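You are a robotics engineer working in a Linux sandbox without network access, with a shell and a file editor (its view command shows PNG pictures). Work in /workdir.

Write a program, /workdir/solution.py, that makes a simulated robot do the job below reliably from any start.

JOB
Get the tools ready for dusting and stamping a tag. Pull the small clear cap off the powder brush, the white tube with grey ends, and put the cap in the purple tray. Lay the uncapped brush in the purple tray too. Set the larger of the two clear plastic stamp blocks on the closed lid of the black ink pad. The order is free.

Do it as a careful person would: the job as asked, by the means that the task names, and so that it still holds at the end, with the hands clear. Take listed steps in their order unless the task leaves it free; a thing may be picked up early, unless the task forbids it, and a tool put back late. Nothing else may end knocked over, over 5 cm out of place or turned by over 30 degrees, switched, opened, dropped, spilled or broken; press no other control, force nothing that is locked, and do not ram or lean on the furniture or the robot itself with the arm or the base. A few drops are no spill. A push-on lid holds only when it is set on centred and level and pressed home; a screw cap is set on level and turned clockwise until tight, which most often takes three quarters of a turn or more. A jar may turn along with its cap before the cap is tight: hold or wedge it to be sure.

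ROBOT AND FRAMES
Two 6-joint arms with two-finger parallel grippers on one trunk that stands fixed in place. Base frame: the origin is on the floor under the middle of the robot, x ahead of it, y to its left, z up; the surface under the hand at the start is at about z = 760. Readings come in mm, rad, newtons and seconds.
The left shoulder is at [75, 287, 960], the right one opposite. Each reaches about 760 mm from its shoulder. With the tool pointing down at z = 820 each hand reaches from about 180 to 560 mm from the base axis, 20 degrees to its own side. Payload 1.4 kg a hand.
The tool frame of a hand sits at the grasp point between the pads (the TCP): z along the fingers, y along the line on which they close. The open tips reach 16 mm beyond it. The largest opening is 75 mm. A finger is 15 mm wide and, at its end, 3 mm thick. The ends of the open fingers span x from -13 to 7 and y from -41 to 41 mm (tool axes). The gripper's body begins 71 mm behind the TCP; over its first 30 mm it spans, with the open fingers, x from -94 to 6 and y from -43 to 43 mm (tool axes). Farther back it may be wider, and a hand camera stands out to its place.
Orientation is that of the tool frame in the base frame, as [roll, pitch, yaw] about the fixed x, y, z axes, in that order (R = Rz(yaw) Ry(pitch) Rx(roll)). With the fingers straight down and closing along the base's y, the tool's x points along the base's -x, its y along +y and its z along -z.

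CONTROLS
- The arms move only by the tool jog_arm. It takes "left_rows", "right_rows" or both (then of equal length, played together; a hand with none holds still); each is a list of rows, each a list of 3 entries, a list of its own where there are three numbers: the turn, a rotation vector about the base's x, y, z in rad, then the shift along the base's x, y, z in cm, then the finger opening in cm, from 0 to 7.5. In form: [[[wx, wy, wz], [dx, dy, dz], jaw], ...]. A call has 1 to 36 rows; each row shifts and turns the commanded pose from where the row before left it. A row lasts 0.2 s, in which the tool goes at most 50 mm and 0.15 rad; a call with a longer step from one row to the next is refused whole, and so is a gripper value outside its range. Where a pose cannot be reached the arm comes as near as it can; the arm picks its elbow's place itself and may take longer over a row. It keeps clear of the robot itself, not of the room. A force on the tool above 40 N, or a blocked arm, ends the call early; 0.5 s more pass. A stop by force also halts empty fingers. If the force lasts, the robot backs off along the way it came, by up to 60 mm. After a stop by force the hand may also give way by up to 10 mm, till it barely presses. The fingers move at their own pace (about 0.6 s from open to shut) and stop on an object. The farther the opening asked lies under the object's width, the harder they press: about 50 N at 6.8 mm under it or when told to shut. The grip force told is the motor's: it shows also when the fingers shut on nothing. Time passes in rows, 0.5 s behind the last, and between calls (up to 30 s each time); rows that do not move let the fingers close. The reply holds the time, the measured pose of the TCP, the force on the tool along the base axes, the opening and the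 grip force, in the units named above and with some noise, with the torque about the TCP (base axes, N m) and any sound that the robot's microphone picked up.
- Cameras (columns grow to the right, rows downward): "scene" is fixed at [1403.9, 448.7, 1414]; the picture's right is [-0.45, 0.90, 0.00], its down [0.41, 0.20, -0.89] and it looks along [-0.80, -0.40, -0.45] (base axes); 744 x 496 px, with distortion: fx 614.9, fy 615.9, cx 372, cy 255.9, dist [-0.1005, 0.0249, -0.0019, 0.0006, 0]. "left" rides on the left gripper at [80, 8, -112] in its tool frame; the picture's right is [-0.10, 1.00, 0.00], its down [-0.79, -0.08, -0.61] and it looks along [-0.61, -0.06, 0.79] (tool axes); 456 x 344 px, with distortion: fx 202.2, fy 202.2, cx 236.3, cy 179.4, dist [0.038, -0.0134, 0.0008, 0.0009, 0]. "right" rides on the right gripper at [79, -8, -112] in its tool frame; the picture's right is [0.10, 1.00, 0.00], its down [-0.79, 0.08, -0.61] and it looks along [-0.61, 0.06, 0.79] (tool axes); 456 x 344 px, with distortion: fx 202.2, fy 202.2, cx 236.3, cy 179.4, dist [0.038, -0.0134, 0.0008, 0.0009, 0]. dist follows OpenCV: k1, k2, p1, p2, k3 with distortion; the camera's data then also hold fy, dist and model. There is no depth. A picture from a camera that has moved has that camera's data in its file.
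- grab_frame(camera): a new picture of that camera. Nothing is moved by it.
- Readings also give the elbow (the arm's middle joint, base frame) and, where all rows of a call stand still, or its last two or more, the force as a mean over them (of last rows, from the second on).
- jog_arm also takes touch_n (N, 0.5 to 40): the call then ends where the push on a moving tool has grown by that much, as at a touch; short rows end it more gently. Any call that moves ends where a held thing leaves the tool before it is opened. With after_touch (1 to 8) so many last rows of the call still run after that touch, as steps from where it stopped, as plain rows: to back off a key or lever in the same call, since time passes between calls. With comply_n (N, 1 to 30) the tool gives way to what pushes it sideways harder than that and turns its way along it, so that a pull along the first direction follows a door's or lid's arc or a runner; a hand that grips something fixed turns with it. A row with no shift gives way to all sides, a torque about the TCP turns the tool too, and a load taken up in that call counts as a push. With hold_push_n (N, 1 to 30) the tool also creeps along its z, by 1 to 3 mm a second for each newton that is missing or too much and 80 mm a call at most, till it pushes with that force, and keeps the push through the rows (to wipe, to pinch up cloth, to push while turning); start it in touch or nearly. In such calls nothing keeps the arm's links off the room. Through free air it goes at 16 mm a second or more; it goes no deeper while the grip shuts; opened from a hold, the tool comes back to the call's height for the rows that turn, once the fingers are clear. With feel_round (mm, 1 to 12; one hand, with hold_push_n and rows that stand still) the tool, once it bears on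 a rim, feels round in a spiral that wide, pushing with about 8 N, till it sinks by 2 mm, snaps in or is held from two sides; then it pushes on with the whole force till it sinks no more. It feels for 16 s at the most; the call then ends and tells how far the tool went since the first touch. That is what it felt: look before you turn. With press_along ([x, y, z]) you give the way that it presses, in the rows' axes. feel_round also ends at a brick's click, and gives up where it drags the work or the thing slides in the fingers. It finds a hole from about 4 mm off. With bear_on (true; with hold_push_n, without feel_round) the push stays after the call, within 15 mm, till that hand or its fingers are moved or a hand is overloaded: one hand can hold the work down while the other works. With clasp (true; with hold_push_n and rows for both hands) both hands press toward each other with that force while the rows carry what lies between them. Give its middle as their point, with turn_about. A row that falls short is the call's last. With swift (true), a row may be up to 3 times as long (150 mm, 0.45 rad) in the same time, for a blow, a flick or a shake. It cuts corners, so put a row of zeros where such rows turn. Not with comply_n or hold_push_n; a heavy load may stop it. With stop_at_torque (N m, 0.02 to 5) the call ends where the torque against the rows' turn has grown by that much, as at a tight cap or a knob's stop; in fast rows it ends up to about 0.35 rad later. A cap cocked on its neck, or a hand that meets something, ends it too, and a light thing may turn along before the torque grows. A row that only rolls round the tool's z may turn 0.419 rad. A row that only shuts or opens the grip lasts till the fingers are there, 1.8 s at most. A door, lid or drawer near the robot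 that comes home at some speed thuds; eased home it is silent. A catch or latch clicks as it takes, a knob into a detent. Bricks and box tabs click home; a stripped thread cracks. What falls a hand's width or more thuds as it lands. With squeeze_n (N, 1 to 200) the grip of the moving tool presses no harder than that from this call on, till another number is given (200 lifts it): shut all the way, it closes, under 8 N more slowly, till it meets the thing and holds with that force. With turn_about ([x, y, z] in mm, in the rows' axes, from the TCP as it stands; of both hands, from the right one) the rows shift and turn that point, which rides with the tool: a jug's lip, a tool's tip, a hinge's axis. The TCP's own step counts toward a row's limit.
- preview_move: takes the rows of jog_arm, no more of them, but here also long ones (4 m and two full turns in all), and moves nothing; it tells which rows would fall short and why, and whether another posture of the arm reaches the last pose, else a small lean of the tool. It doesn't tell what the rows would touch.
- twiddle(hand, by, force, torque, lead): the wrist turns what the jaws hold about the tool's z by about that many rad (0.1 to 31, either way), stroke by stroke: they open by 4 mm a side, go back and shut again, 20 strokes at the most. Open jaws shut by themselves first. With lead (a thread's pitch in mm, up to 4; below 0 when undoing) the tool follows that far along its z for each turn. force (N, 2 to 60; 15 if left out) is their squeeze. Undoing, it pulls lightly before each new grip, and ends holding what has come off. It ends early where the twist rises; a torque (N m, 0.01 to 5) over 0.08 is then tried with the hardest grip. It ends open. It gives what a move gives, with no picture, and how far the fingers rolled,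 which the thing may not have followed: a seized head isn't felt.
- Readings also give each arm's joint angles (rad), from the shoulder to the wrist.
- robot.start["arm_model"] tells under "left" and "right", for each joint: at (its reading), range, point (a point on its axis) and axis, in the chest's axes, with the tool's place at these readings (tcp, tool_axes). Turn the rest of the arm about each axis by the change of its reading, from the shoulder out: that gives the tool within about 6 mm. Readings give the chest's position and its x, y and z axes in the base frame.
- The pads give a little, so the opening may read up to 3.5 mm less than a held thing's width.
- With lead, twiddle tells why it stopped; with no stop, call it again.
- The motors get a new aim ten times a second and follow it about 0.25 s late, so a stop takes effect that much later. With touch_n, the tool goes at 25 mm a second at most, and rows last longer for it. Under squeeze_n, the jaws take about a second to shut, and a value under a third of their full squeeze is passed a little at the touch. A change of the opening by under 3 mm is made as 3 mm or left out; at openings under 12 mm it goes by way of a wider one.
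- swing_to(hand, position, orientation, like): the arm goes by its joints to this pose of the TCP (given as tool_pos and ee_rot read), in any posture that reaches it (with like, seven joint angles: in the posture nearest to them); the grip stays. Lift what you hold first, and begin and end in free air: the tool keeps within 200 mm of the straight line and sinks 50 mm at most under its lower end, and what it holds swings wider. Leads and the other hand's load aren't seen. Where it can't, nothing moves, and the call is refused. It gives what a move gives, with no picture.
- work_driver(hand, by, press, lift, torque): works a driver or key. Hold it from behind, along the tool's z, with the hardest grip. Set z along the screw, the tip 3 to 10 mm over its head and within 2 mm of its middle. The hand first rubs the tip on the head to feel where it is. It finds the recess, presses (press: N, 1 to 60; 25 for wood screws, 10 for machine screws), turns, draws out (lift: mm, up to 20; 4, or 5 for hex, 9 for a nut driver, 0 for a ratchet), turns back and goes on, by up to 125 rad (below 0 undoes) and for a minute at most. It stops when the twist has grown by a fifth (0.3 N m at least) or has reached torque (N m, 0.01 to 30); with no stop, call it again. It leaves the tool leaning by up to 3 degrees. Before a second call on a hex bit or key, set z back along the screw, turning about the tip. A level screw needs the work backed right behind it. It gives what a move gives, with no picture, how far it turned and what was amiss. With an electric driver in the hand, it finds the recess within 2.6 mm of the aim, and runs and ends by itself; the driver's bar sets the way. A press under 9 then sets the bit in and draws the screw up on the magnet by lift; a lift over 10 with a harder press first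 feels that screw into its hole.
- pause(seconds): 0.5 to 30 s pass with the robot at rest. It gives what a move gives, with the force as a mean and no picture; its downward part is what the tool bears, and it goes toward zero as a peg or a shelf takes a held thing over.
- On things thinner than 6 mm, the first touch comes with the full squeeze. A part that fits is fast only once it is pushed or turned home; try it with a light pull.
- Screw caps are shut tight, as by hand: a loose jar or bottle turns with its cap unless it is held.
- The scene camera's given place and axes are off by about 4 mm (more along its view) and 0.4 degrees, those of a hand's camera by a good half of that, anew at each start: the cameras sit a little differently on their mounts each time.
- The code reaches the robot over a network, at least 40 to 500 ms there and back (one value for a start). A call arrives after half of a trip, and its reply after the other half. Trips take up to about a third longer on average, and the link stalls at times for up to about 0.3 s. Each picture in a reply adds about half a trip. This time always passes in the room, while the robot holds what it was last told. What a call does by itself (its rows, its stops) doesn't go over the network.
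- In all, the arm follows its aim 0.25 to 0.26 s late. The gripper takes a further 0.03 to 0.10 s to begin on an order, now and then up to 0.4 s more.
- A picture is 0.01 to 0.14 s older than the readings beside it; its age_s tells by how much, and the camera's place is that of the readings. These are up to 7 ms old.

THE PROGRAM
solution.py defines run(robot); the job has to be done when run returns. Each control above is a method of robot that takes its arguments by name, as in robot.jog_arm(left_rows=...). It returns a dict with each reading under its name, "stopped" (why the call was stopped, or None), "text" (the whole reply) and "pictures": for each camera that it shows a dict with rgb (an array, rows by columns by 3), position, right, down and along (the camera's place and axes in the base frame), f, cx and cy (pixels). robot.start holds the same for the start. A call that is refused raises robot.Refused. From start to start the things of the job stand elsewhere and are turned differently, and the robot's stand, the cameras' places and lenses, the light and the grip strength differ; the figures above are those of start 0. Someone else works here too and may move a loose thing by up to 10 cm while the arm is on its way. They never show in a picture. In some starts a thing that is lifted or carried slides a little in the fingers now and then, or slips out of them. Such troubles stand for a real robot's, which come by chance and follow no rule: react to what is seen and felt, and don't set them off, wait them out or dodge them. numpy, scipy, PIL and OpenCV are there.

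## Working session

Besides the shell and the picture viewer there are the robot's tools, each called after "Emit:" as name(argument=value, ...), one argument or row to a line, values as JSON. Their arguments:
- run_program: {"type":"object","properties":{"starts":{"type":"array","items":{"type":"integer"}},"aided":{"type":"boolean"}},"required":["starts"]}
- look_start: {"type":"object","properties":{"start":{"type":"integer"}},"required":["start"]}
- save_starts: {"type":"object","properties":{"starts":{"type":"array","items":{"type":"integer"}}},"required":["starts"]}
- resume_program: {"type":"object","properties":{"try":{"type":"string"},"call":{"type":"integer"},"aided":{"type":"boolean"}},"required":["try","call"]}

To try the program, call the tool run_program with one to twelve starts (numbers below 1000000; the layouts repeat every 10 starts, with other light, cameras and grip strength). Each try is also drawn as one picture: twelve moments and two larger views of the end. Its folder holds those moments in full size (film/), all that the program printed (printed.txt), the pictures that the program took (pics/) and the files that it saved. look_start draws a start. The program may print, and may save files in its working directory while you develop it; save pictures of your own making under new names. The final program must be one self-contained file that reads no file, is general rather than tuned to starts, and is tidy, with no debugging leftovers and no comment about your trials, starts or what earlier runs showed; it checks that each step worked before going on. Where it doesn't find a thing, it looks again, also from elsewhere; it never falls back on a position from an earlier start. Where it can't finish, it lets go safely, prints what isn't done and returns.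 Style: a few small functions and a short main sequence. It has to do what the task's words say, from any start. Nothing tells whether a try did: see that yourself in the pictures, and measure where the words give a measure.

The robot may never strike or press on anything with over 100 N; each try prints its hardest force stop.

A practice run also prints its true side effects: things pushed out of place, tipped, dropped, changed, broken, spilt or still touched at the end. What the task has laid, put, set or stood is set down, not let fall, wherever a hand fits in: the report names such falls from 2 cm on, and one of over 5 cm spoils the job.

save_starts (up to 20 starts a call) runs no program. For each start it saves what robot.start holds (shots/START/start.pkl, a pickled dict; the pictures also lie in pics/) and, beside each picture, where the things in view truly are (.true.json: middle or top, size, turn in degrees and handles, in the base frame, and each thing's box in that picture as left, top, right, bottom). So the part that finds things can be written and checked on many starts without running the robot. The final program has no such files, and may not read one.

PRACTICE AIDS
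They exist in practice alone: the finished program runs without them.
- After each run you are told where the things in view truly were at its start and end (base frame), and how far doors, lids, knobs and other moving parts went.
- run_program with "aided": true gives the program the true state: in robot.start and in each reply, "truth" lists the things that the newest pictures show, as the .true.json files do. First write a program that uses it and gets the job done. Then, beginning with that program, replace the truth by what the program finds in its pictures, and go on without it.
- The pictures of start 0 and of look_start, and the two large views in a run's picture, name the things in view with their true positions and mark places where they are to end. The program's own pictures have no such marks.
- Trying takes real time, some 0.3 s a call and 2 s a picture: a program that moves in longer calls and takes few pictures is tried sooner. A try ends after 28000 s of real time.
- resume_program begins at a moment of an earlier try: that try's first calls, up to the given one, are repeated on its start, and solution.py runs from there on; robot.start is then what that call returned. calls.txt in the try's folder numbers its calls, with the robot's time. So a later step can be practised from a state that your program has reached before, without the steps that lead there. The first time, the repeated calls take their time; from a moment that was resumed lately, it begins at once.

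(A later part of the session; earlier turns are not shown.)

Emit:
run_program(
  starts=[71,72,74,76,79],
  aided=true,
)

```text
start 71: the program ran to its end; ended at 367 s after 226 calls; force stops 0; side effects: none; picture: runs/031_start71/film.png
truly, at the start (base frame, mm): anti-static powder brush middle [542.0, -137.0, 776.0], turned -143.0 degrees; powder tray top [682.0, 103.0, 763.0], turned 21.0 degrees; large clear stamp middle [257.0, -128.0, 766.0], turned -96.0 degrees; ink pad lid middle [361.0, -191.0, 772.0], turned -135.0 degrees; watermark ink pad middle [361.0, -191.0, 767.0], turned -135.0 degrees; brush cap middle [565.0, -187.0, 774.0], turned -143.0 degrees; heat tool switch middle [602.0, -357.0, 792.0], turned to -0.0 degrees (shut 0.0, open -22.0); heat tool middle [610.0, -397.0, 792.0], turned -35.0 degrees; cross-lock tweezers middle [577.0, -493.0, 770.0], turned -51.0 degrees; tweezer arm middle [560.0, -485.0, 768.0], turned to -0.0 degrees (shut 0.0, open 4.0); powder tray middle [682.0, 103.0, 770.0], turned 21.0 degrees; wire stand middle [663.0, -435.0, 773.0], turned to -0.0 degrees (shut 0.0, open 62.0)
truly, at the end (base frame, mm): anti-static powder brush middle [701.0, 110.0, 785.0], turned -96.0 degrees; powder tray top [690.0, 95.0, 763.0], turned 24.0 degrees; large clear stamp middle [357.0, -192.0, 784.0], turned -95.0 degrees; ink pad lid middle [361.0, -191.0, 772.0], turned -135.0 degrees; watermark ink pad middle [361.0, -191.0, 767.0], turned -135.0 degrees; gel pen middle [233.0, -621.0, 764.0], turned -137.0 degrees; tweezer arm middle [560.0, -485.0, 768.0], turned to -0.0 degrees (shut 0.0, open 4.0); heat tool cord middle [470.0, -616.0, 768.0]; cross-lock tweezers middle [577.0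, -493.0, 770.0], turned -51.0 degrees; heat tool middle [610.0, -397.0, 792.0], turned -35.0 degrees; heat tool switch middle [602.0, -357.0, 792.0], turned to -0.0 degrees (shut 0.0, open -22.0); gel pen middle [296.0, -705.0, 764.0], turned -128.0 degrees; wire stand middle [663.0, -435.0, 773.0], turned to -0.0 degrees (shut 0.0, open 62.0)
truly, parts that move: heat tool switch turns from 0 (shut) to -22 (open) degrees: -0 at the start, -0 to -0 on the way, -0 at the end; tweezer arm turns from 0 (shut) to 4 (open) degrees: -0 at the start, -0 to -0 on the way, -0 at the end; wire stand turns from 0 (shut) to 62 (open) degrees: -0 at the start, -0 to -0 on the way, -0 at the end; right powder box latch turns from 0 (shut) to 100 (open) degrees: -0 at the start, -0 to -0 on the way, -0 at the end; left powder box latch turns from 0 (shut) to 100 (open) degrees: -0 at the start, -0 to -0 on the way, -0 at the end
Setback while trying to put the cap in the tray: injected slip
Setback while trying to lay the brush in the tray: injected slip
Setback while trying to lay the brush in the tray: the brush is not well placed on the tray
Setback while trying to lay the brush in the tray: the right hand cannot reach there
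Setback while trying to lay the brush in the tray: the right hand cannot reach there
Setback while trying to lay the brush in the tray: the right hand cannot reach there
Setback while trying to lay the brush in the tray: the right hand cannot reach there
NOT DONE: lay the brush in the tray

start 72: the program ran to its end; ended at 262 s after 190 calls; force stops 0; side effects: none; picture: runs/031_start72/film.png
truly, at the start (base frame, mm): anti-static powder brush middle [542.0, -137.0, 776.0], turned -143.0 degrees; powder tray top [636.0, 232.0, 763.0], turned 42.0 degrees; large clear stamp middle [397.0, -76.0, 766.0], turned 100.0 degrees; ink pad lid middle [361.0, -191.0, 772.0], turned -135.0 degrees; gel pen middle [233.0, -621.0, 764.0], turned -137.0 degrees; gel pen middle [296.0, -705.0, 764.0], turned -128.0 degrees; heat tool cord middle [470.0, -616.0, 768.0]; card strip middle [106.0, -672.0, 760.0], turned -132.0 degrees; card strip middle [152.0, -718.0, 760.0], turned -137.0 degrees; watermark ink pad middle [361.0, -191.0, 767.0], turned -135.0 degrees; tweezer arm middle [560.0, -485.0, 768.0], turned to -0.0 degrees (shut 0.0, open 4.0); cross-lock tweezers middle [577.0, -493.0, 770.0], turned -51.0 degrees; heat tool middle [610.0, -397.0, 792.0], turned -35.0 degrees; heat tool switch middle [602.0, -357.0, 792.0], turned to -0.0 degrees (shut 0.0, open -22.0); powder tray middle [636.0, 232.0, 770.0], turned 42.0 degrees; punch lever middle [318.0, -855.0, 818.0], turned to -0.0 degrees (shut 0.0, open 18.0)
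truly, at the end (base frame, mm): anti-static powder brush middle [651.0, 219.0, 779.0], turned -58.0 degrees; powder tray top [640.0, 236.0, 763.0], turned 42.0 degrees; large clear stamp middle [360.0, -196.0, 784.0], turned 97.0 degrees; ink pad lid middle [361.0, -190.0, 772.0], turned -135.0 degrees; watermark ink pad middle [361.0, -190.0, 767.0], turned -135.0 degrees; gel pen middle [233.0, -621.0, 764.0], turned -137.0 degrees; tweezer arm middle [560.0, -485.0, 768.0], turned to -0.0 degrees (shut 0.0, open 4.0); heat tool cord middle [470.0, -616.0, 768.0]; cross-lock tweezers middle [577.0, -493.0, 770.0], turned -51.0 degrees; heat tool middle [610.0, -397.0, 792.0], turned -35.0 degrees; heat tool switch middle [602.0, -357.0, 792.0], turned to -0.0 degrees (shut 0.0, open -22.0); gel pen middle [296.0, -705.0, 764.0], turned -128.0 degrees; card strip middle [106.0, -672.0, 760.0], turned -132.0 degrees; brush cap middle [589.0, 216.0, 778.0], turned -40.0 degrees; card strip middle [152.0, -718.0, 760.0], turned -137.0 degrees; wire stand middle [663.0, -435.0, 773.0], turned to -0.0 degrees (shut 0.0, open 62.0)
truly, parts that move: tweezer arm turns from 0 (shut) to 4 (open) degrees: -0 at the start, -0 to -0 on the way, -0 at the end; heat tool switch turns from 0 (shut) to -22 (open) degrees: -0 at the start, -0 to -0 on the way, -0 at the end; punch lever turns from 0 (shut) to 18 (open) degrees: -0 at the start, -0 to -0 on the way, -0 at the end; wire stand turns from 0 (shut) to 62 (open) degrees: -0 at the start, -0 to -0 on the way, -0 at the end; right powder box latch turns from 0 (shut) to 100 (open) degrees: -0 at the start, -0 to -0 on the way, -0 at the end; left powder box latch turns from 0 (shut) to 100 (open) degrees: -0 at the start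, -0 to -0 on the way, -0 at the end
Setback while trying to set the large stamp on the ink pad: injected slip
Setback while trying to put the cap in the tray: injected slip

start 74: the program ran to its end; ended at 442 s after 274 calls; force stops 0; side effects: none; picture: runs/031_start74/film.png
truly, at the start (base frame, mm): anti-static powder brush middle [542.0, -66.0, 776.0], turned -143.0 degrees; powder tray top [662.0, 228.0, 763.0], turned 59.0 degrees; large clear stamp middle [392.0, 82.0, 766.0], turned 131.0 degrees; ink pad lid middle [361.0, -120.0, 772.0], turned -135.0 degrees; gel pen middle [233.0, -550.0, 764.0], turned -137.0 degrees; gel pen middle [296.0, -634.0, 764.0], turned -128.0 degrees; heat tool cord middle [470.0, -545.0, 768.0]; card strip middle [152.0, -647.0, 760.0], turned -137.0 degrees; watermark ink pad middle [361.0, -120.0, 767.0], turned -135.0 degrees; tweezer arm middle [560.0, -414.0, 768.0], turned to -0.0 degrees (shut 0.0, open 4.0); cross-lock tweezers middle [577.0, -422.0, 770.0], turned -51.0 degrees; heat tool middle [610.0, -326.0, 792.0], turned -35.0 degrees; circle punch middle [317.0, -784.0, 785.0], turned 135.0 degrees; heat tool switch middle [602.0, -286.0, 792.0], turned to -0.0 degrees (shut 0.0, open -22.0); brush cap middle [565.0, -116.0, 774.0], turned -143.0 degrees; powder tray middle [662.0, 228.0, 770.0], turned 59.0 degrees
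truly, at the end (base frame, mm): anti-static powder brush middle [684.0, 211.0, 779.0], turned -37.0 degrees; powder tray top [662.0, 230.0, 763.0], turned 59.0 degrees; large clear stamp middle [358.0, -120.0, 784.0], turned 127.0 degrees; ink pad lid middle [361.0, -120.0, 772.0], turned -135.0 degrees; gel pen middle [233.0, -550.0, 764.0], turned -137.0 degrees; heat tool cord middle [470.0, -545.0, 768.0]; gel pen middle [296.0, -634.0, 764.0], turned -128.0 degrees; watermark ink pad middle [361.0, -120.0, 767.0], turned -135.0 degrees; tweezer arm middle [560.0, -414.0, 768.0], turned to -0.0 degrees (shut 0.0, open 4.0); cross-lock tweezers middle [577.0, -422.0, 770.0], turned -51.0 degrees; card strip middle [152.0, -647.0, 760.0], turned -137.0 degrees; heat tool middle [610.0, -326.0, 792.0], turned -35.0 degrees; heat tool switch middle [602.0, -286.0, 792.0], turned to -0.0 degrees (shut 0.0, open -22.0); brush cap middle [614.0, 202.0, 778.0], turned -67.0 degrees
truly, parts that move: tweezer arm turns from 0 (shut) to 4 (open) degrees: -0 at the start, -0 to -0 on the way, -0 at the end; heat tool switch turns from 0 (shut) to -22 (open) degrees: -0 at the start, -0 to -0 on the way, -0 at the end; left powder box latch turns from 0 (shut) to 100 (open) degrees: -0 at the start, -0 to -0 on the way, -0 at the end; right powder box latch turns from 0 (shut) to 100 (open) degrees: -0 at the start, -0 to -0 on the way, -0 at the end; wire stand turns from 0 (shut) to 62 (open) degrees: -0 at the start, -0 to -0 on the way, -0 at the end; punch lever turns from 0 (shut) to 18 (open) degrees: -0 at the start, -0 to -0 on the way, -0 at the end
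Setback while trying to set the large stamp on the ink pad: injected slip
Setback while trying to pull the cap off the brush: injected slip
Setback while trying to lay the brush in the tray: injected slip
Setback while trying to lay the brush in the tray: the brush is nowhere to be seen

start 76: the program ran to its end; ended at 384 s after 245 calls; force stops 0; side effects: anti-static powder brush was let fall 3 cm into its place; picture: runs/031_start76/film.png
truly, at the start (base frame, mm): anti-static powder brush middle [507.0, -102.0, 776.0], turned -143.0 degrees; powder tray top [589.0, 244.0, 763.0], turned -159.0 degrees; large clear stamp middle [366.0, 47.0, 766.0], turned 91.0 degrees; ink pad lid middle [325.0, -156.0, 772.0], turned -135.0 degrees; gel pen middle [197.0, -585.0, 764.0], turned -137.0 degrees; heat tool cord middle [434.0, -581.0, 768.0]; powder tray middle [589.0, 244.0, 770.0], turned -159.0 degrees; gel pen middle [261.0, -669.0, 764.0], turned -128.0 degrees; tweezer arm middle [525.0, -450.0, 768.0], turned to -0.0 degrees (shut 0.0, open 4.0); cross-lock tweezers middle [542.0, -458.0, 770.0], turned -51.0 degrees; heat tool middle [575.0, -362.0, 792.0], turned -35.0 degrees; card strip middle [71.0, -636.0, 760.0], turned -132.0 degrees; card strip middle [117.0, -682.0, 760.0], turned -137.0 degrees; watermark ink pad middle [325.0, -156.0, 767.0], turned -135.0 degrees; heat tool switch middle [566.0, -322.0, 792.0], turned to -0.0 degrees (shut 0.0, open -22.0); punch lever middle [283.0, -820.0, 818.0], turned to -0.0 degrees (shut 0.0, open 18.0)
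truly, at the end (base frame, mm): anti-static powder brush middle [569.0, 269.0, 784.0], turned -67.0 degrees; powder tray top [592.0, 244.0, 763.0], turned -159.0 degrees; large clear stamp middle [324.0, -159.0, 784.0], turned 94.0 degrees; ink pad lid middle [326.0, -157.0, 772.0], turned -135.0 degrees; gel pen middle [197.0, -585.0, 764.0], turned -137.0 degrees; watermark ink pad middle [326.0, -157.0, 767.0], turned -135.0 degrees; heat tool cord middle [434.0, -581.0, 768.0]; tweezer arm middle [525.0, -450.0, 768.0], turned to -0.0 degrees (shut 0.0, open 4.0); cross-lock tweezers middle [542.0, -458.0, 770.0], turned -51.0 degrees; heat tool middle [575.0, -362.0, 792.0], turned -35.0 degrees; heat tool switch middle [566.0, -322.0, 792.0], turned to -0.0 degrees (shut 0.0, open -22.0); gel pen middle [261.0, -669.0, 764.0], turned -128.0 degrees; card strip middle [71.0, -636.0, 760.0], turned -132.0 degrees; brush cap middle [559.0, 195.0, 774.0], turned -73.0 degrees; card strip middle [117.0, -682.0, 760.0], turned -137.0 degrees; powder tray middle [592.0, 244.0, 770.0], turned -159.0 degrees
truly, parts that move: tweezer arm turns from 0 (shut) to 4 (open) degrees: -0 at the start, -0 to -0 on the way, -0 at the end; heat tool switch turns from 0 (shut) to -22 (open) degrees: -0 at the start, -0 to -0 on the way, -0 at the end; punch lever turns from 0 (shut) to 18 (open) degrees: -0 at the start, -0 to -0 on the way, -0 at the end; left powder box latch turns from 0 (shut) to 100 (open) degrees: -0 at the start, -0 to -0 on the way, -0 at the end; right powder box latch turns from 0 (shut) to 100 (open) degrees: -0 at the start, -0 to -0 on the way, -0 at the end; wire stand turns from 0 (shut) to 62 (open) degrees: -0 at the start, -0 to -0 on the way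, -0 at the end
Setback while trying to set the large stamp on the ink pad: the large stamp is not where it was
Setback while trying to set the large stamp on the ink pad: injected slip
Setback while trying to pull the cap off the brush: injected slip
Setback while trying to put the cap in the tray: injected slip
Setback while trying to lay the brush in the tray: injected slip

start 79: the program ran to its end; ended at 398 s after 243 calls; force stops 0; side effects: none; picture: runs/031_start79/film.png
truly, at the start (base frame, mm): anti-static powder brush middle [472.0, -137.0, 776.0], turned -143.0 degrees; powder tray top [626.0, 128.0, 763.0], turned -145.0 degrees; large clear stamp middle [386.0, 28.0, 766.0], turned 72.0 degrees; ink pad lid middle [290.0, -191.0, 772.0], turned -135.0 degrees; gel pen middle [162.0, -621.0, 764.0], turned -137.0 degrees; heat tool cord middle [399.0, -616.0, 768.0]; gel pen middle [226.0, -704.0, 764.0], turned -128.0 degrees; tweezer arm middle [489.0, -485.0, 768.0], turned to -0.0 degrees (shut 0.0, open 4.0); cross-lock tweezers middle [507.0, -493.0, 770.0], turned -51.0 degrees; heat tool middle [539.0, -397.0, 792.0], turned -35.0 degrees; card strip middle [35.0, -672.0, 760.0], turned -132.0 degrees; heat tool switch middle [531.0, -357.0, 792.0], turned to -0.0 degrees (shut 0.0, open -22.0); card strip middle [81.0, -718.0, 760.0], turned -137.0 degrees; watermark ink pad middle [290.0, -191.0, 767.0], turned -135.0 degrees; powder tray middle [626.0, 128.0, 770.0], turned -145.0 degrees; wire stand middle [593.0, -435.0, 773.0], turned to -0.0 degrees (shut 0.0, open 62.0)
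truly, at the end (base frame, mm): anti-static powder brush middle [628.0, 114.0, 779.0], turned 145.0 degrees; powder tray top [624.0, 129.0, 763.0], turned -144.0 degrees; large clear stamp middle [285.0, -195.0, 784.0], turned 67.0 degrees; ink pad lid middle [290.0, -191.0, 772.0], turned -135.0 degrees; watermark ink pad middle [290.0, -191.0, 767.0], turned -135.0 degrees; tweezer arm middle [489.0, -485.0, 768.0], turned to -0.0 degrees (shut 0.0, open 4.0); cross-lock tweezers middle [507.0, -493.0, 770.0], turned -51.0 degrees; heat tool middle [539.0, -397.0, 792.0], turned -35.0 degrees; heat tool switch middle [531.0, -357.0, 792.0], turned to -0.0 degrees (shut 0.0, open -22.0); gel pen middle [162.0, -621.0, 764.0], turned -137.0 degrees; heat tool cord middle [399.0, -616.0, 768.0]; wire stand middle [593.0, -435.0, 773.0], turned to -0.0 degrees (shut 0.0, open 62.0); gel pen middle [226.0, -704.0, 764.0], turned -128.0 degrees; card strip middle [35.0, -672.0, 760.0], turned -132.0 degrees; card strip middle [81.0, -718.0, 760.0], turned -137.0 degrees; brush cap middle [571.0, 112.0, 778.0], turned 108.0 degrees
truly, parts that move: tweezer arm turns from 0 (shut) to 4 (open) degrees: -0 at the start, -0 to -0 on the way, -0 at the end; heat tool switch turns from 0 (shut) to -22 (open) degrees: -0 at the start, -0 to -0 on the way, -0 at the end; wire stand turns from 0 (shut) to 62 (open) degrees: -0 at the start, -0 to -0 on the way, -0 at the end; punch lever turns from 0 (shut) to 18 (open) degrees: -0 at the start, -0 to -0 on the way, -0 at the end; left powder box latch turns from 0 (shut) to 100 (open) degrees: -0 at the start, -0 to -0 on the way, -0 at the end; right powder box latch turns from 0 (shut) to 100 (open) degrees: -0 at the start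, -0 to -0 on the way, -0 at the end
Setback while trying to set the large stamp on the ink pad: injected slip
Setback while trying to set the large stamp on the ink pad: the right hand stopped in row 4 (right hand): the held thing left the tool; the commanded pose is now the measured one
Setback while trying to put the cap in the tray: injected slip
```

```bash
cd /workdir && cp tmp/final_solution.py solution.py && md5sum solution.py && for d in runs/031_*; do echo == $d; grep -E "INJECT|SETBACK|LIES|STOP" $d/notes.txt | grep -v "SETBACK injected" | cut -c1-150; done
```

```text
d446ac228b75ddf9e61f0d9cc65fd30c  solution.py
== runs/031_start71
[34 t55 p7] LIES large stamp True [[-2.0, 2.0, -2.0]]
[83 t131 p16] INJECT ('cap', 'left') [536.  68. 884.] stow_cap/place/approach/travel
[127 t194 p23] LIES cap True [[-14.0, -6.0, -3.0]]
[171 t264 p28] INJECT ('brush', 'left') [468.  -6. 825.] stow_brush/place/approach/travel
[213 t326 p37] LIES brush False [[69.0, -3.0, 2.0], [-38.0, 22.0, 2.0]]
[213 t326 p37] SETBACK the brush is not well placed on the tray stow_brush/place/miss
[221 t352 p41] LIES brush False [[-70.0, 49.0, 2.0], [29.0, 2.0, 2.0]]
[222 t357 p41] SETBACK the right hand cannot reach there stow_brush/place/fetch/pick_anyhow/pick/approach/travel/refuse
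[224 t364 p41] SETBACK the right hand cannot reach there stow_brush/place/fetch/pick_anyhow/pick/approach/travel/refuse
[225 t365 p41] SETBACK the right hand cannot reach there stow_brush/place/fetch/pick_anyhow/pick/approach/travel/refuse
[226 t367 p41] SETBACK the right hand cannot reach there stow_brush/place/fetch/pick_anyhow/pick/approach/travel/refuse
== runs/031_start72
[20 t36 p3] INJECT ('large stamp', 'right') [ 379. -154.  826.] set_stamp/place/approach/travel
[28 t48 p5] LIES large stamp False [[45.0, 11.0, -2.0]]
[61 t78 p11] LIES large stamp True [[-3.0, -3.0, -2.0]]
[113 t159 p22] INJECT ('cap', 'left') [580. 213. 794.] stow_cap/place/put/move
[130 t178 p25] LIES cap True [[-50.0, 24.0, -3.0]]
[189 t256 p33] LIES brush True [[51.0, -26.0, 2.0], [-59.0, -17.0, 2.0]]
== runs/031_start74
[22 t39 p4] INJECT ('large stamp', 'right') [391.  16. 831.] set_stamp/place/approach/travel
[62 t88 p13] LIES large stamp True [[-1.0, -0.0, -2.0]]
[100 t161 p25] INJECT ('brush', 'right') [406.  14. 854.] uncap/offer_brush/travel
[169 t253 p38] LIES cap True [[-48.0, 22.0, -3.0]]
[205 t307 p43] INJECT ('brush', 'left') [503.  74. 826.] stow_brush/place/approach/travel
[231 t373 p54] SETBACK the brush is nowhere to be seen stow_brush/place/find/miss
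[273 t431 p64] LIES brush True [[57.0, -35.0, 2.0], [-53.0, -25.0, 2.0]]
== runs/031_start76
[10 t24 p3] SETBACK the large stamp is not where it was set_stamp/place/fetch/pick/approach/see/miss
[34 t61 p7] INJECT ('large stamp', 'right') [416.  -2. 828.] set_stamp/place/approach/travel
[76 t117 p16] LIES large stamp True [[-3.0, 2.0, -2.0]]
[97 t163 p21] INJECT ('brush', 'right') [420. -44. 843.] uncap/offer_brush/travel
[151 t244 p32] INJECT ('cap', 'left') [518. 117. 877.] stow_cap/place/approach/travel
[197 t306 p39] LIES cap True [[-44.0, -27.0, -3.0]]
[238 t368 p44] INJECT ('brush', 'left') [576. 212. 839.] stow_brush/place/approach/travel
[244 t381 p46] LIES brush True [[48.0, 31.0, 2.0], [-62.0, 27.0, 2.0]]
== runs/031_start79
[24 t48 p3] INJECT ('large stamp', 'right') [361. -72. 839.] set_stamp/place/approach/travel
[45 t82 p7] STOP jog_arm stopped in row 4 (right hand): the held thing left the tool; the commanded pose is now the measured one set_stamp/place/fetch
[45 t82 p7] SETBACK the right hand stopped in row 4 (right hand): the held thing left the tool; the commanded pose is now the measured one set_stamp/p
[90 t143 p14] LIES large stamp True [[-5.0, -0.0, -2.0]]
[135 t225 p23] INJECT ('cap', 'left') [479.  41. 888.] stow_cap/place/approach/travel
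[183 t301 p32] LIES cap True [[-49.0, 17.0, -3.0]]
[242 t391 p40] LIES brush True [[51.0, -15.0, 2.0], [-59.0, -16.0, 2.0]]
```

```bash
cd /workdir && sed -n '/p16\] INJECT/,$p' runs/031_start71/notes.txt | cut -c1-190 | head -48; python tmp/show.py 031_start71 "[23,33,34,35,36,37,39,41]" 4 m0; python tmp/show.py 031_start74 "[44,45,46,47,48,55,56,57]" 4 m1; sed -n '/p43\] INJECT/,/pregrip/p' runs/031_start74/notes.txt | cut -c1-110
```

```text
[83 t131 p16] INJECT ('cap', 'left') [536.  68. 884.] stow_cap/place/approach/travel
[83 t131 p16] SETBACK injected slip stow_cap/place/approach/travel/_play2
[89 t147 p17] search scene cap [514. -23. 771.] 0.78 
[92 t155 p18] search left cap [513. -37. 779.] 0.73 [ -1.1 -14.    7.9]
[94 t157 p19] search left cap [513. -44. 771.] 0.68 [-1.4  3.5  0. ]
[98 t161 p20] search left cap [514. -43. 771.] 0.78 [0.2 0.4 0. ]
[102 t165 p20] touch left [(10.2, 1.4), (9.6, 2.7), (9.6, 3.0)] lag 9.9 strain 0.00 [0.2 0.5 9.6]
[107 t169 p20] pregrip left lag [ -3.5   0.4 -10. ] strain 0.00 pitch/roll [-29.  11.] in tool [-1.9 -1.1 10.9]
[109 t173 p20] grip left cap 19.1
[113 t180 p21] search left tray [712.  99. 772.] 0.68 [ 29.  -12.8  -1.6]
[116 t183 p22] search left tray [716.  96. 774.] 0.53 [ 4.  -3.5  2. ]
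[122 t190 p22] touch left [(12.5, 1.9), (12.0, 4.1)] lag 16.8 strain 0.00 [ 2.7 -1.7 12. ]
[127 t194 p23] search left tray [705.  98. 777.] 0.90 [-10.6   2.1   3. ]
[127 t194 p23] search left cap [677.  92. 780.] 1.00 [14.1 -8.9  9.1]
[127 t194 p23] LIES cap True [[-14.0, -6.0, -3.0]]
[131 t203 p24] refit right brush 0.67 [-1.3  0.9  1.8] 2 deg
[141 t218 p24] touch right [(11.4, 1.1), (6.6, 0.5), (7.2, -2.4), (2.6, 2.3), (-1.9, 1.1), (-4.1, 0.2), (-5.2, 1.5), (-6.0, 2.9)] lag 10.4 strain 0.00 [ 0.1  0.5 -6. ]
[149 t235 p25] search left brush [432. -38. 774.] 0.93 [ -5.7 -10.7  -1.9]
[153 t238 p26] search left brush [436. -37. 775.] 0.69 [4.3 0.9 1.4]
[155 t242 p27] search left brush [431. -30. 777.] 0.64 [-5.1  6.8  1.9]
[163 t251 p27] pregrip left lag [ 0.3 -0.2 -2.3] strain 0.00 pitch/roll [-41.   5.] in tool [-7.8 -0.8 14.9]
[165 t255 p27] grip left brush 27.8
[168 t257 p28] refit left brush 0.79 [0.3 0.8 3.5] 4 deg
[171 t264 p28] INJECT ('brush', 'left') [468.  -6. 825.] stow_brush/place/approach/travel
[171 t264 p28] SETBACK injected slip stow_brush/place/approach/travel/_play2
[177 t274 p29] search scene brush [476.  -5. 776.] 0.65 
[179 t281 p30] search left brush [485. -24. 771.] 0.93 
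[182 t286 p31] search left brush [482. -19. 776.] 0.93 [-3.6  4.5  0.1]
[184 t288 p32] search left brush [484. -20. 776.] 0.70 [ 1.8 -1.2 -0.3]
[188 t293 p33] search left brush [482. -22. 776.] 0.65 [-1.9 -1.9  0.4]
[194 t302 p33] pregrip left lag [-0.5 -0.9 -1.9] strain 0.00 pitch/roll [-42.   2.] in tool [-8.1  0.6 15.1]
[196 t305 p33] grip left brush 28.4
[199 t308 p34] refit left brush 0.54 [-7.   6.9  2.8] 1 deg
[201 t312 p35] search left tray [702. 107. 776.] 0.66 [-3.   9.7  2.3]
[203 t315 p36] search left tray [703. 107. 776.] 0.60 [ 0.5 -0.1 -0.3]
[208 t321 p36] touch left [(16.9, 3.2), (15.4, 5.3), (14.8, 6.9)] lag 41.5 strain 0.33 [ 7.8 -4.9 14.8]
[213 t326 p37] search left tray [700.  95. 778.] 0.69 [ -3.  -12.2   3.8]
[213 t326 p37] search left brush [705. 109. 790.] 0.98 [-0.8 -6.6 14.3]
[213 t326 p37] LIES brush False [[69.0, -3.0, 2.0], [-38.0, 22.0, 2.0]]
[213 t326 p37] SETBACK the brush is not well placed on the tray stow_brush/place/miss
[215 t336 p38] search scene brush [700. 123. 776.] 0.75 
[217 t343 p39] search left brush None 0.00 
[219 t348 p40] search left brush [710. 112. 793.] 0.67 
[221 t352 p41] search left tray [717.  89. 773.] 0.77 [17.4 -5.9 -0.8]
[221 t352 p41] search left brush [694. 104. 792.] 0.45 [-16.1  -7.6  15.9]
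[221 t352 p41] LIES brush False [[-70.0, 49.0, 2.0], [29.0, 2.0, 2.0]]
[222 t357 p41] SETBACK the right hand cannot reach there stow_brush/place/fetch/pick_anyhow/pick/approach/travel/refuse
[224 t364 p41] SETBACK the right hand cannot reach there stow_brush/place/fetch/pick_anyhow/pick/approach/travel/refuse
42
65
[205 t307 p43] INJECT ('brush', 'left') [503.  74. 826.] stow_brush/place/approach/travel
[205 t307 p43] SETBACK injected slip stow_brush/place/approach/travel/_play2
[211 t316 p44] search scene brush None 0.00 
[213 t323 p45] search left brush None 0.00 
[215 t328 p46] search left brush None 0.00 
[217 t333 p47] search left brush None 0.00 
[219 t339 p48] search left brush None 0.00 
[221 t344 p49] search left brush None 0.00 
[223 t350 p50] search left brush None 0.00 
[225 t356 p51] search left brush None 0.00 
[227 t361 p52] search left brush None 0.00 
[229 t367 p53] search left brush None 0.00 
[231 t373 p54] search left brush None 0.00 
[231 t373 p54] SETBACK the brush is nowhere to be seen stow_brush/place/find/miss
[233 t380 p55] search scene brush None 0.00 
[235 t386 p56] search left brush None 0.00 
[237 t391 p57] search left brush [492.  65. 772.] 0.95 
[240 t396 p58] search left brush [495.  69. 775.] 0.96 [ 3.   3.6 -1.2]
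[242 t397 p59] search left brush [491.  69. 776.] 0.77 [-4.1  0.2  1.3]
[244 t398 p60] search left brush [490.  70. 779.] 0.71 [-0.7  0.8  3.2]
[249 t405 p60] pregrip left lag [ 3.7 -2.3  6.7] strain 0.00 pitch/roll [-32.   1.] in tool [-4.   0.2  7.4]
```

View /workdir/tmp/m0.png

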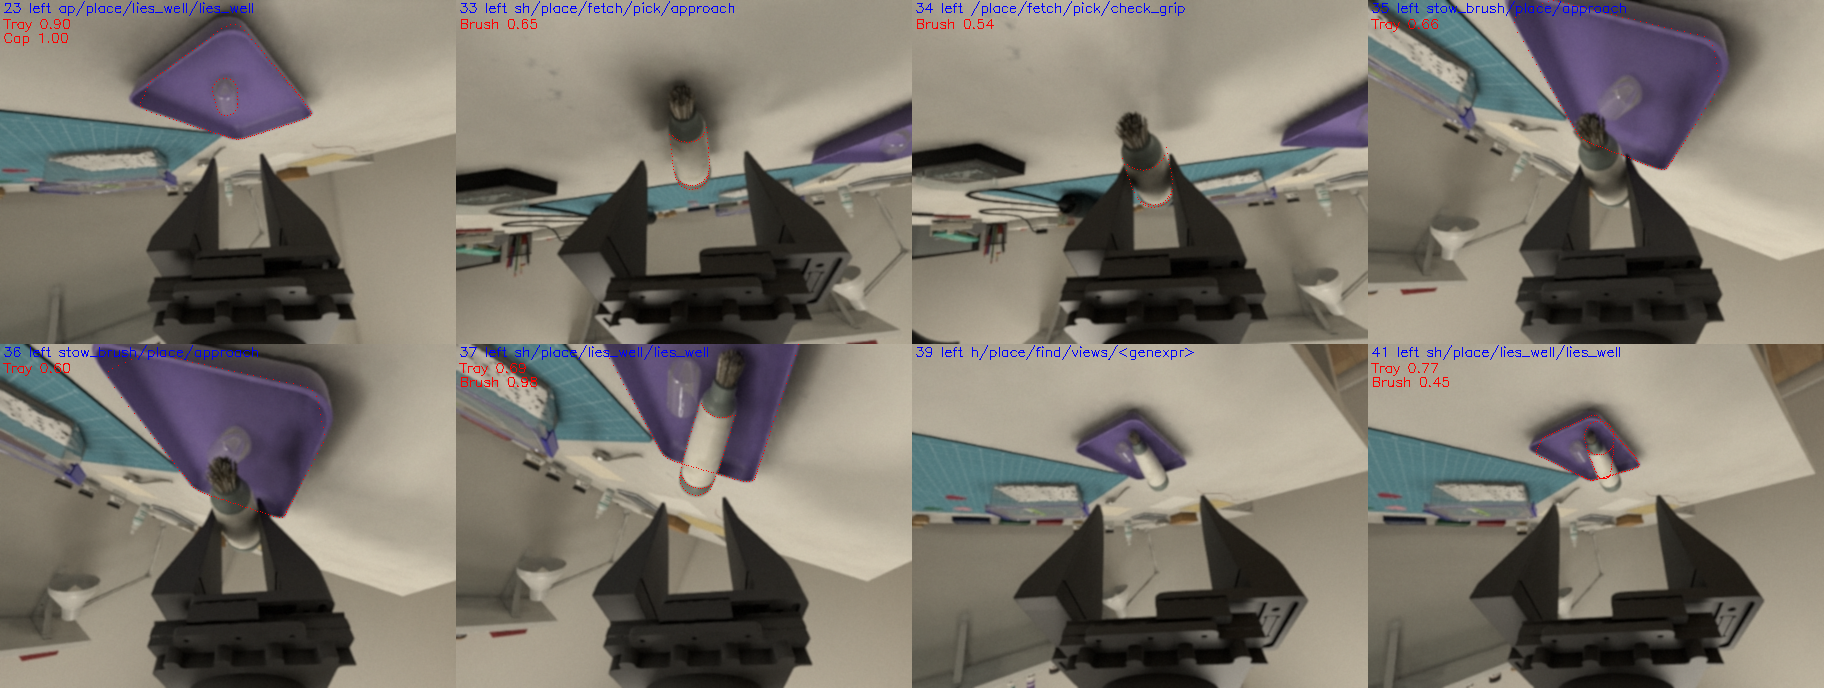

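View /workdir/tmp/m1.png

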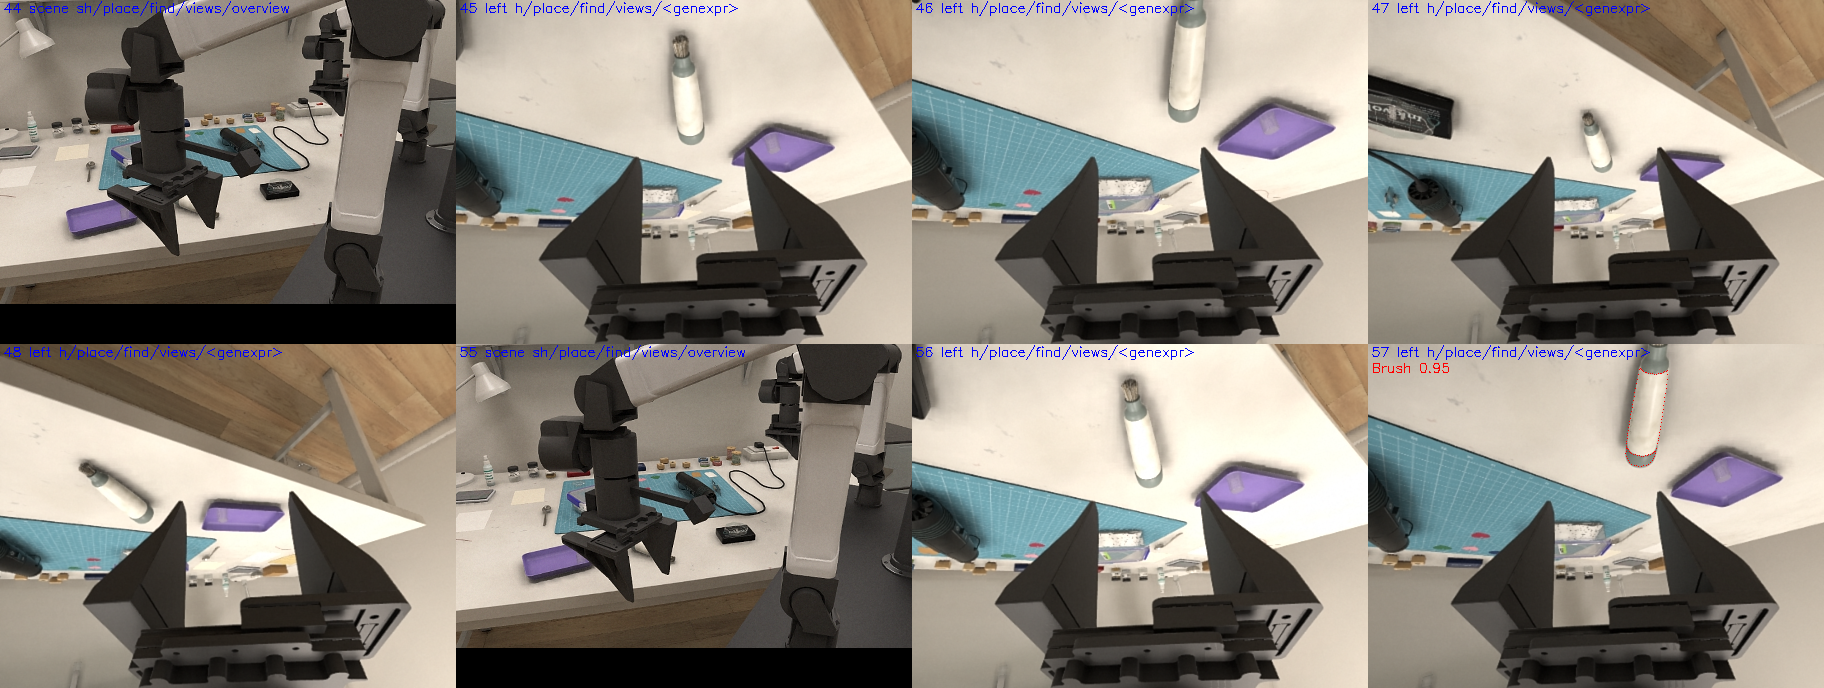

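```bash
cd /workdir && md5sum solution.py tmp/final_solution.py && wc -l solution.py && grep -n -i -E "open\(|truth|pickle|\.json|imwrite|savez|start [0-9]|run 0|trial" solution.py; ls -d tries/* 2>/dev/null | tail -20; ls
```

```text
d446ac228b75ddf9e61f0d9cc65fd30c  solution.py
d446ac228b75ddf9e61f0d9cc65fd30c  tmp/final_solution.py
1050 solution.py
589:    def open(self, width=OPEN):
855:    hand.open()
877:    hand.open(hand.width + 14)
985:            hand.open(hand.width + 14)
1008:            left.open()
__pycache__
build.sh
pics
runs
shots
solution.py
src
src_v1
src_v2
src_v3
src_v4
src_v5
src_v6
src_v7
start0
tmp
```

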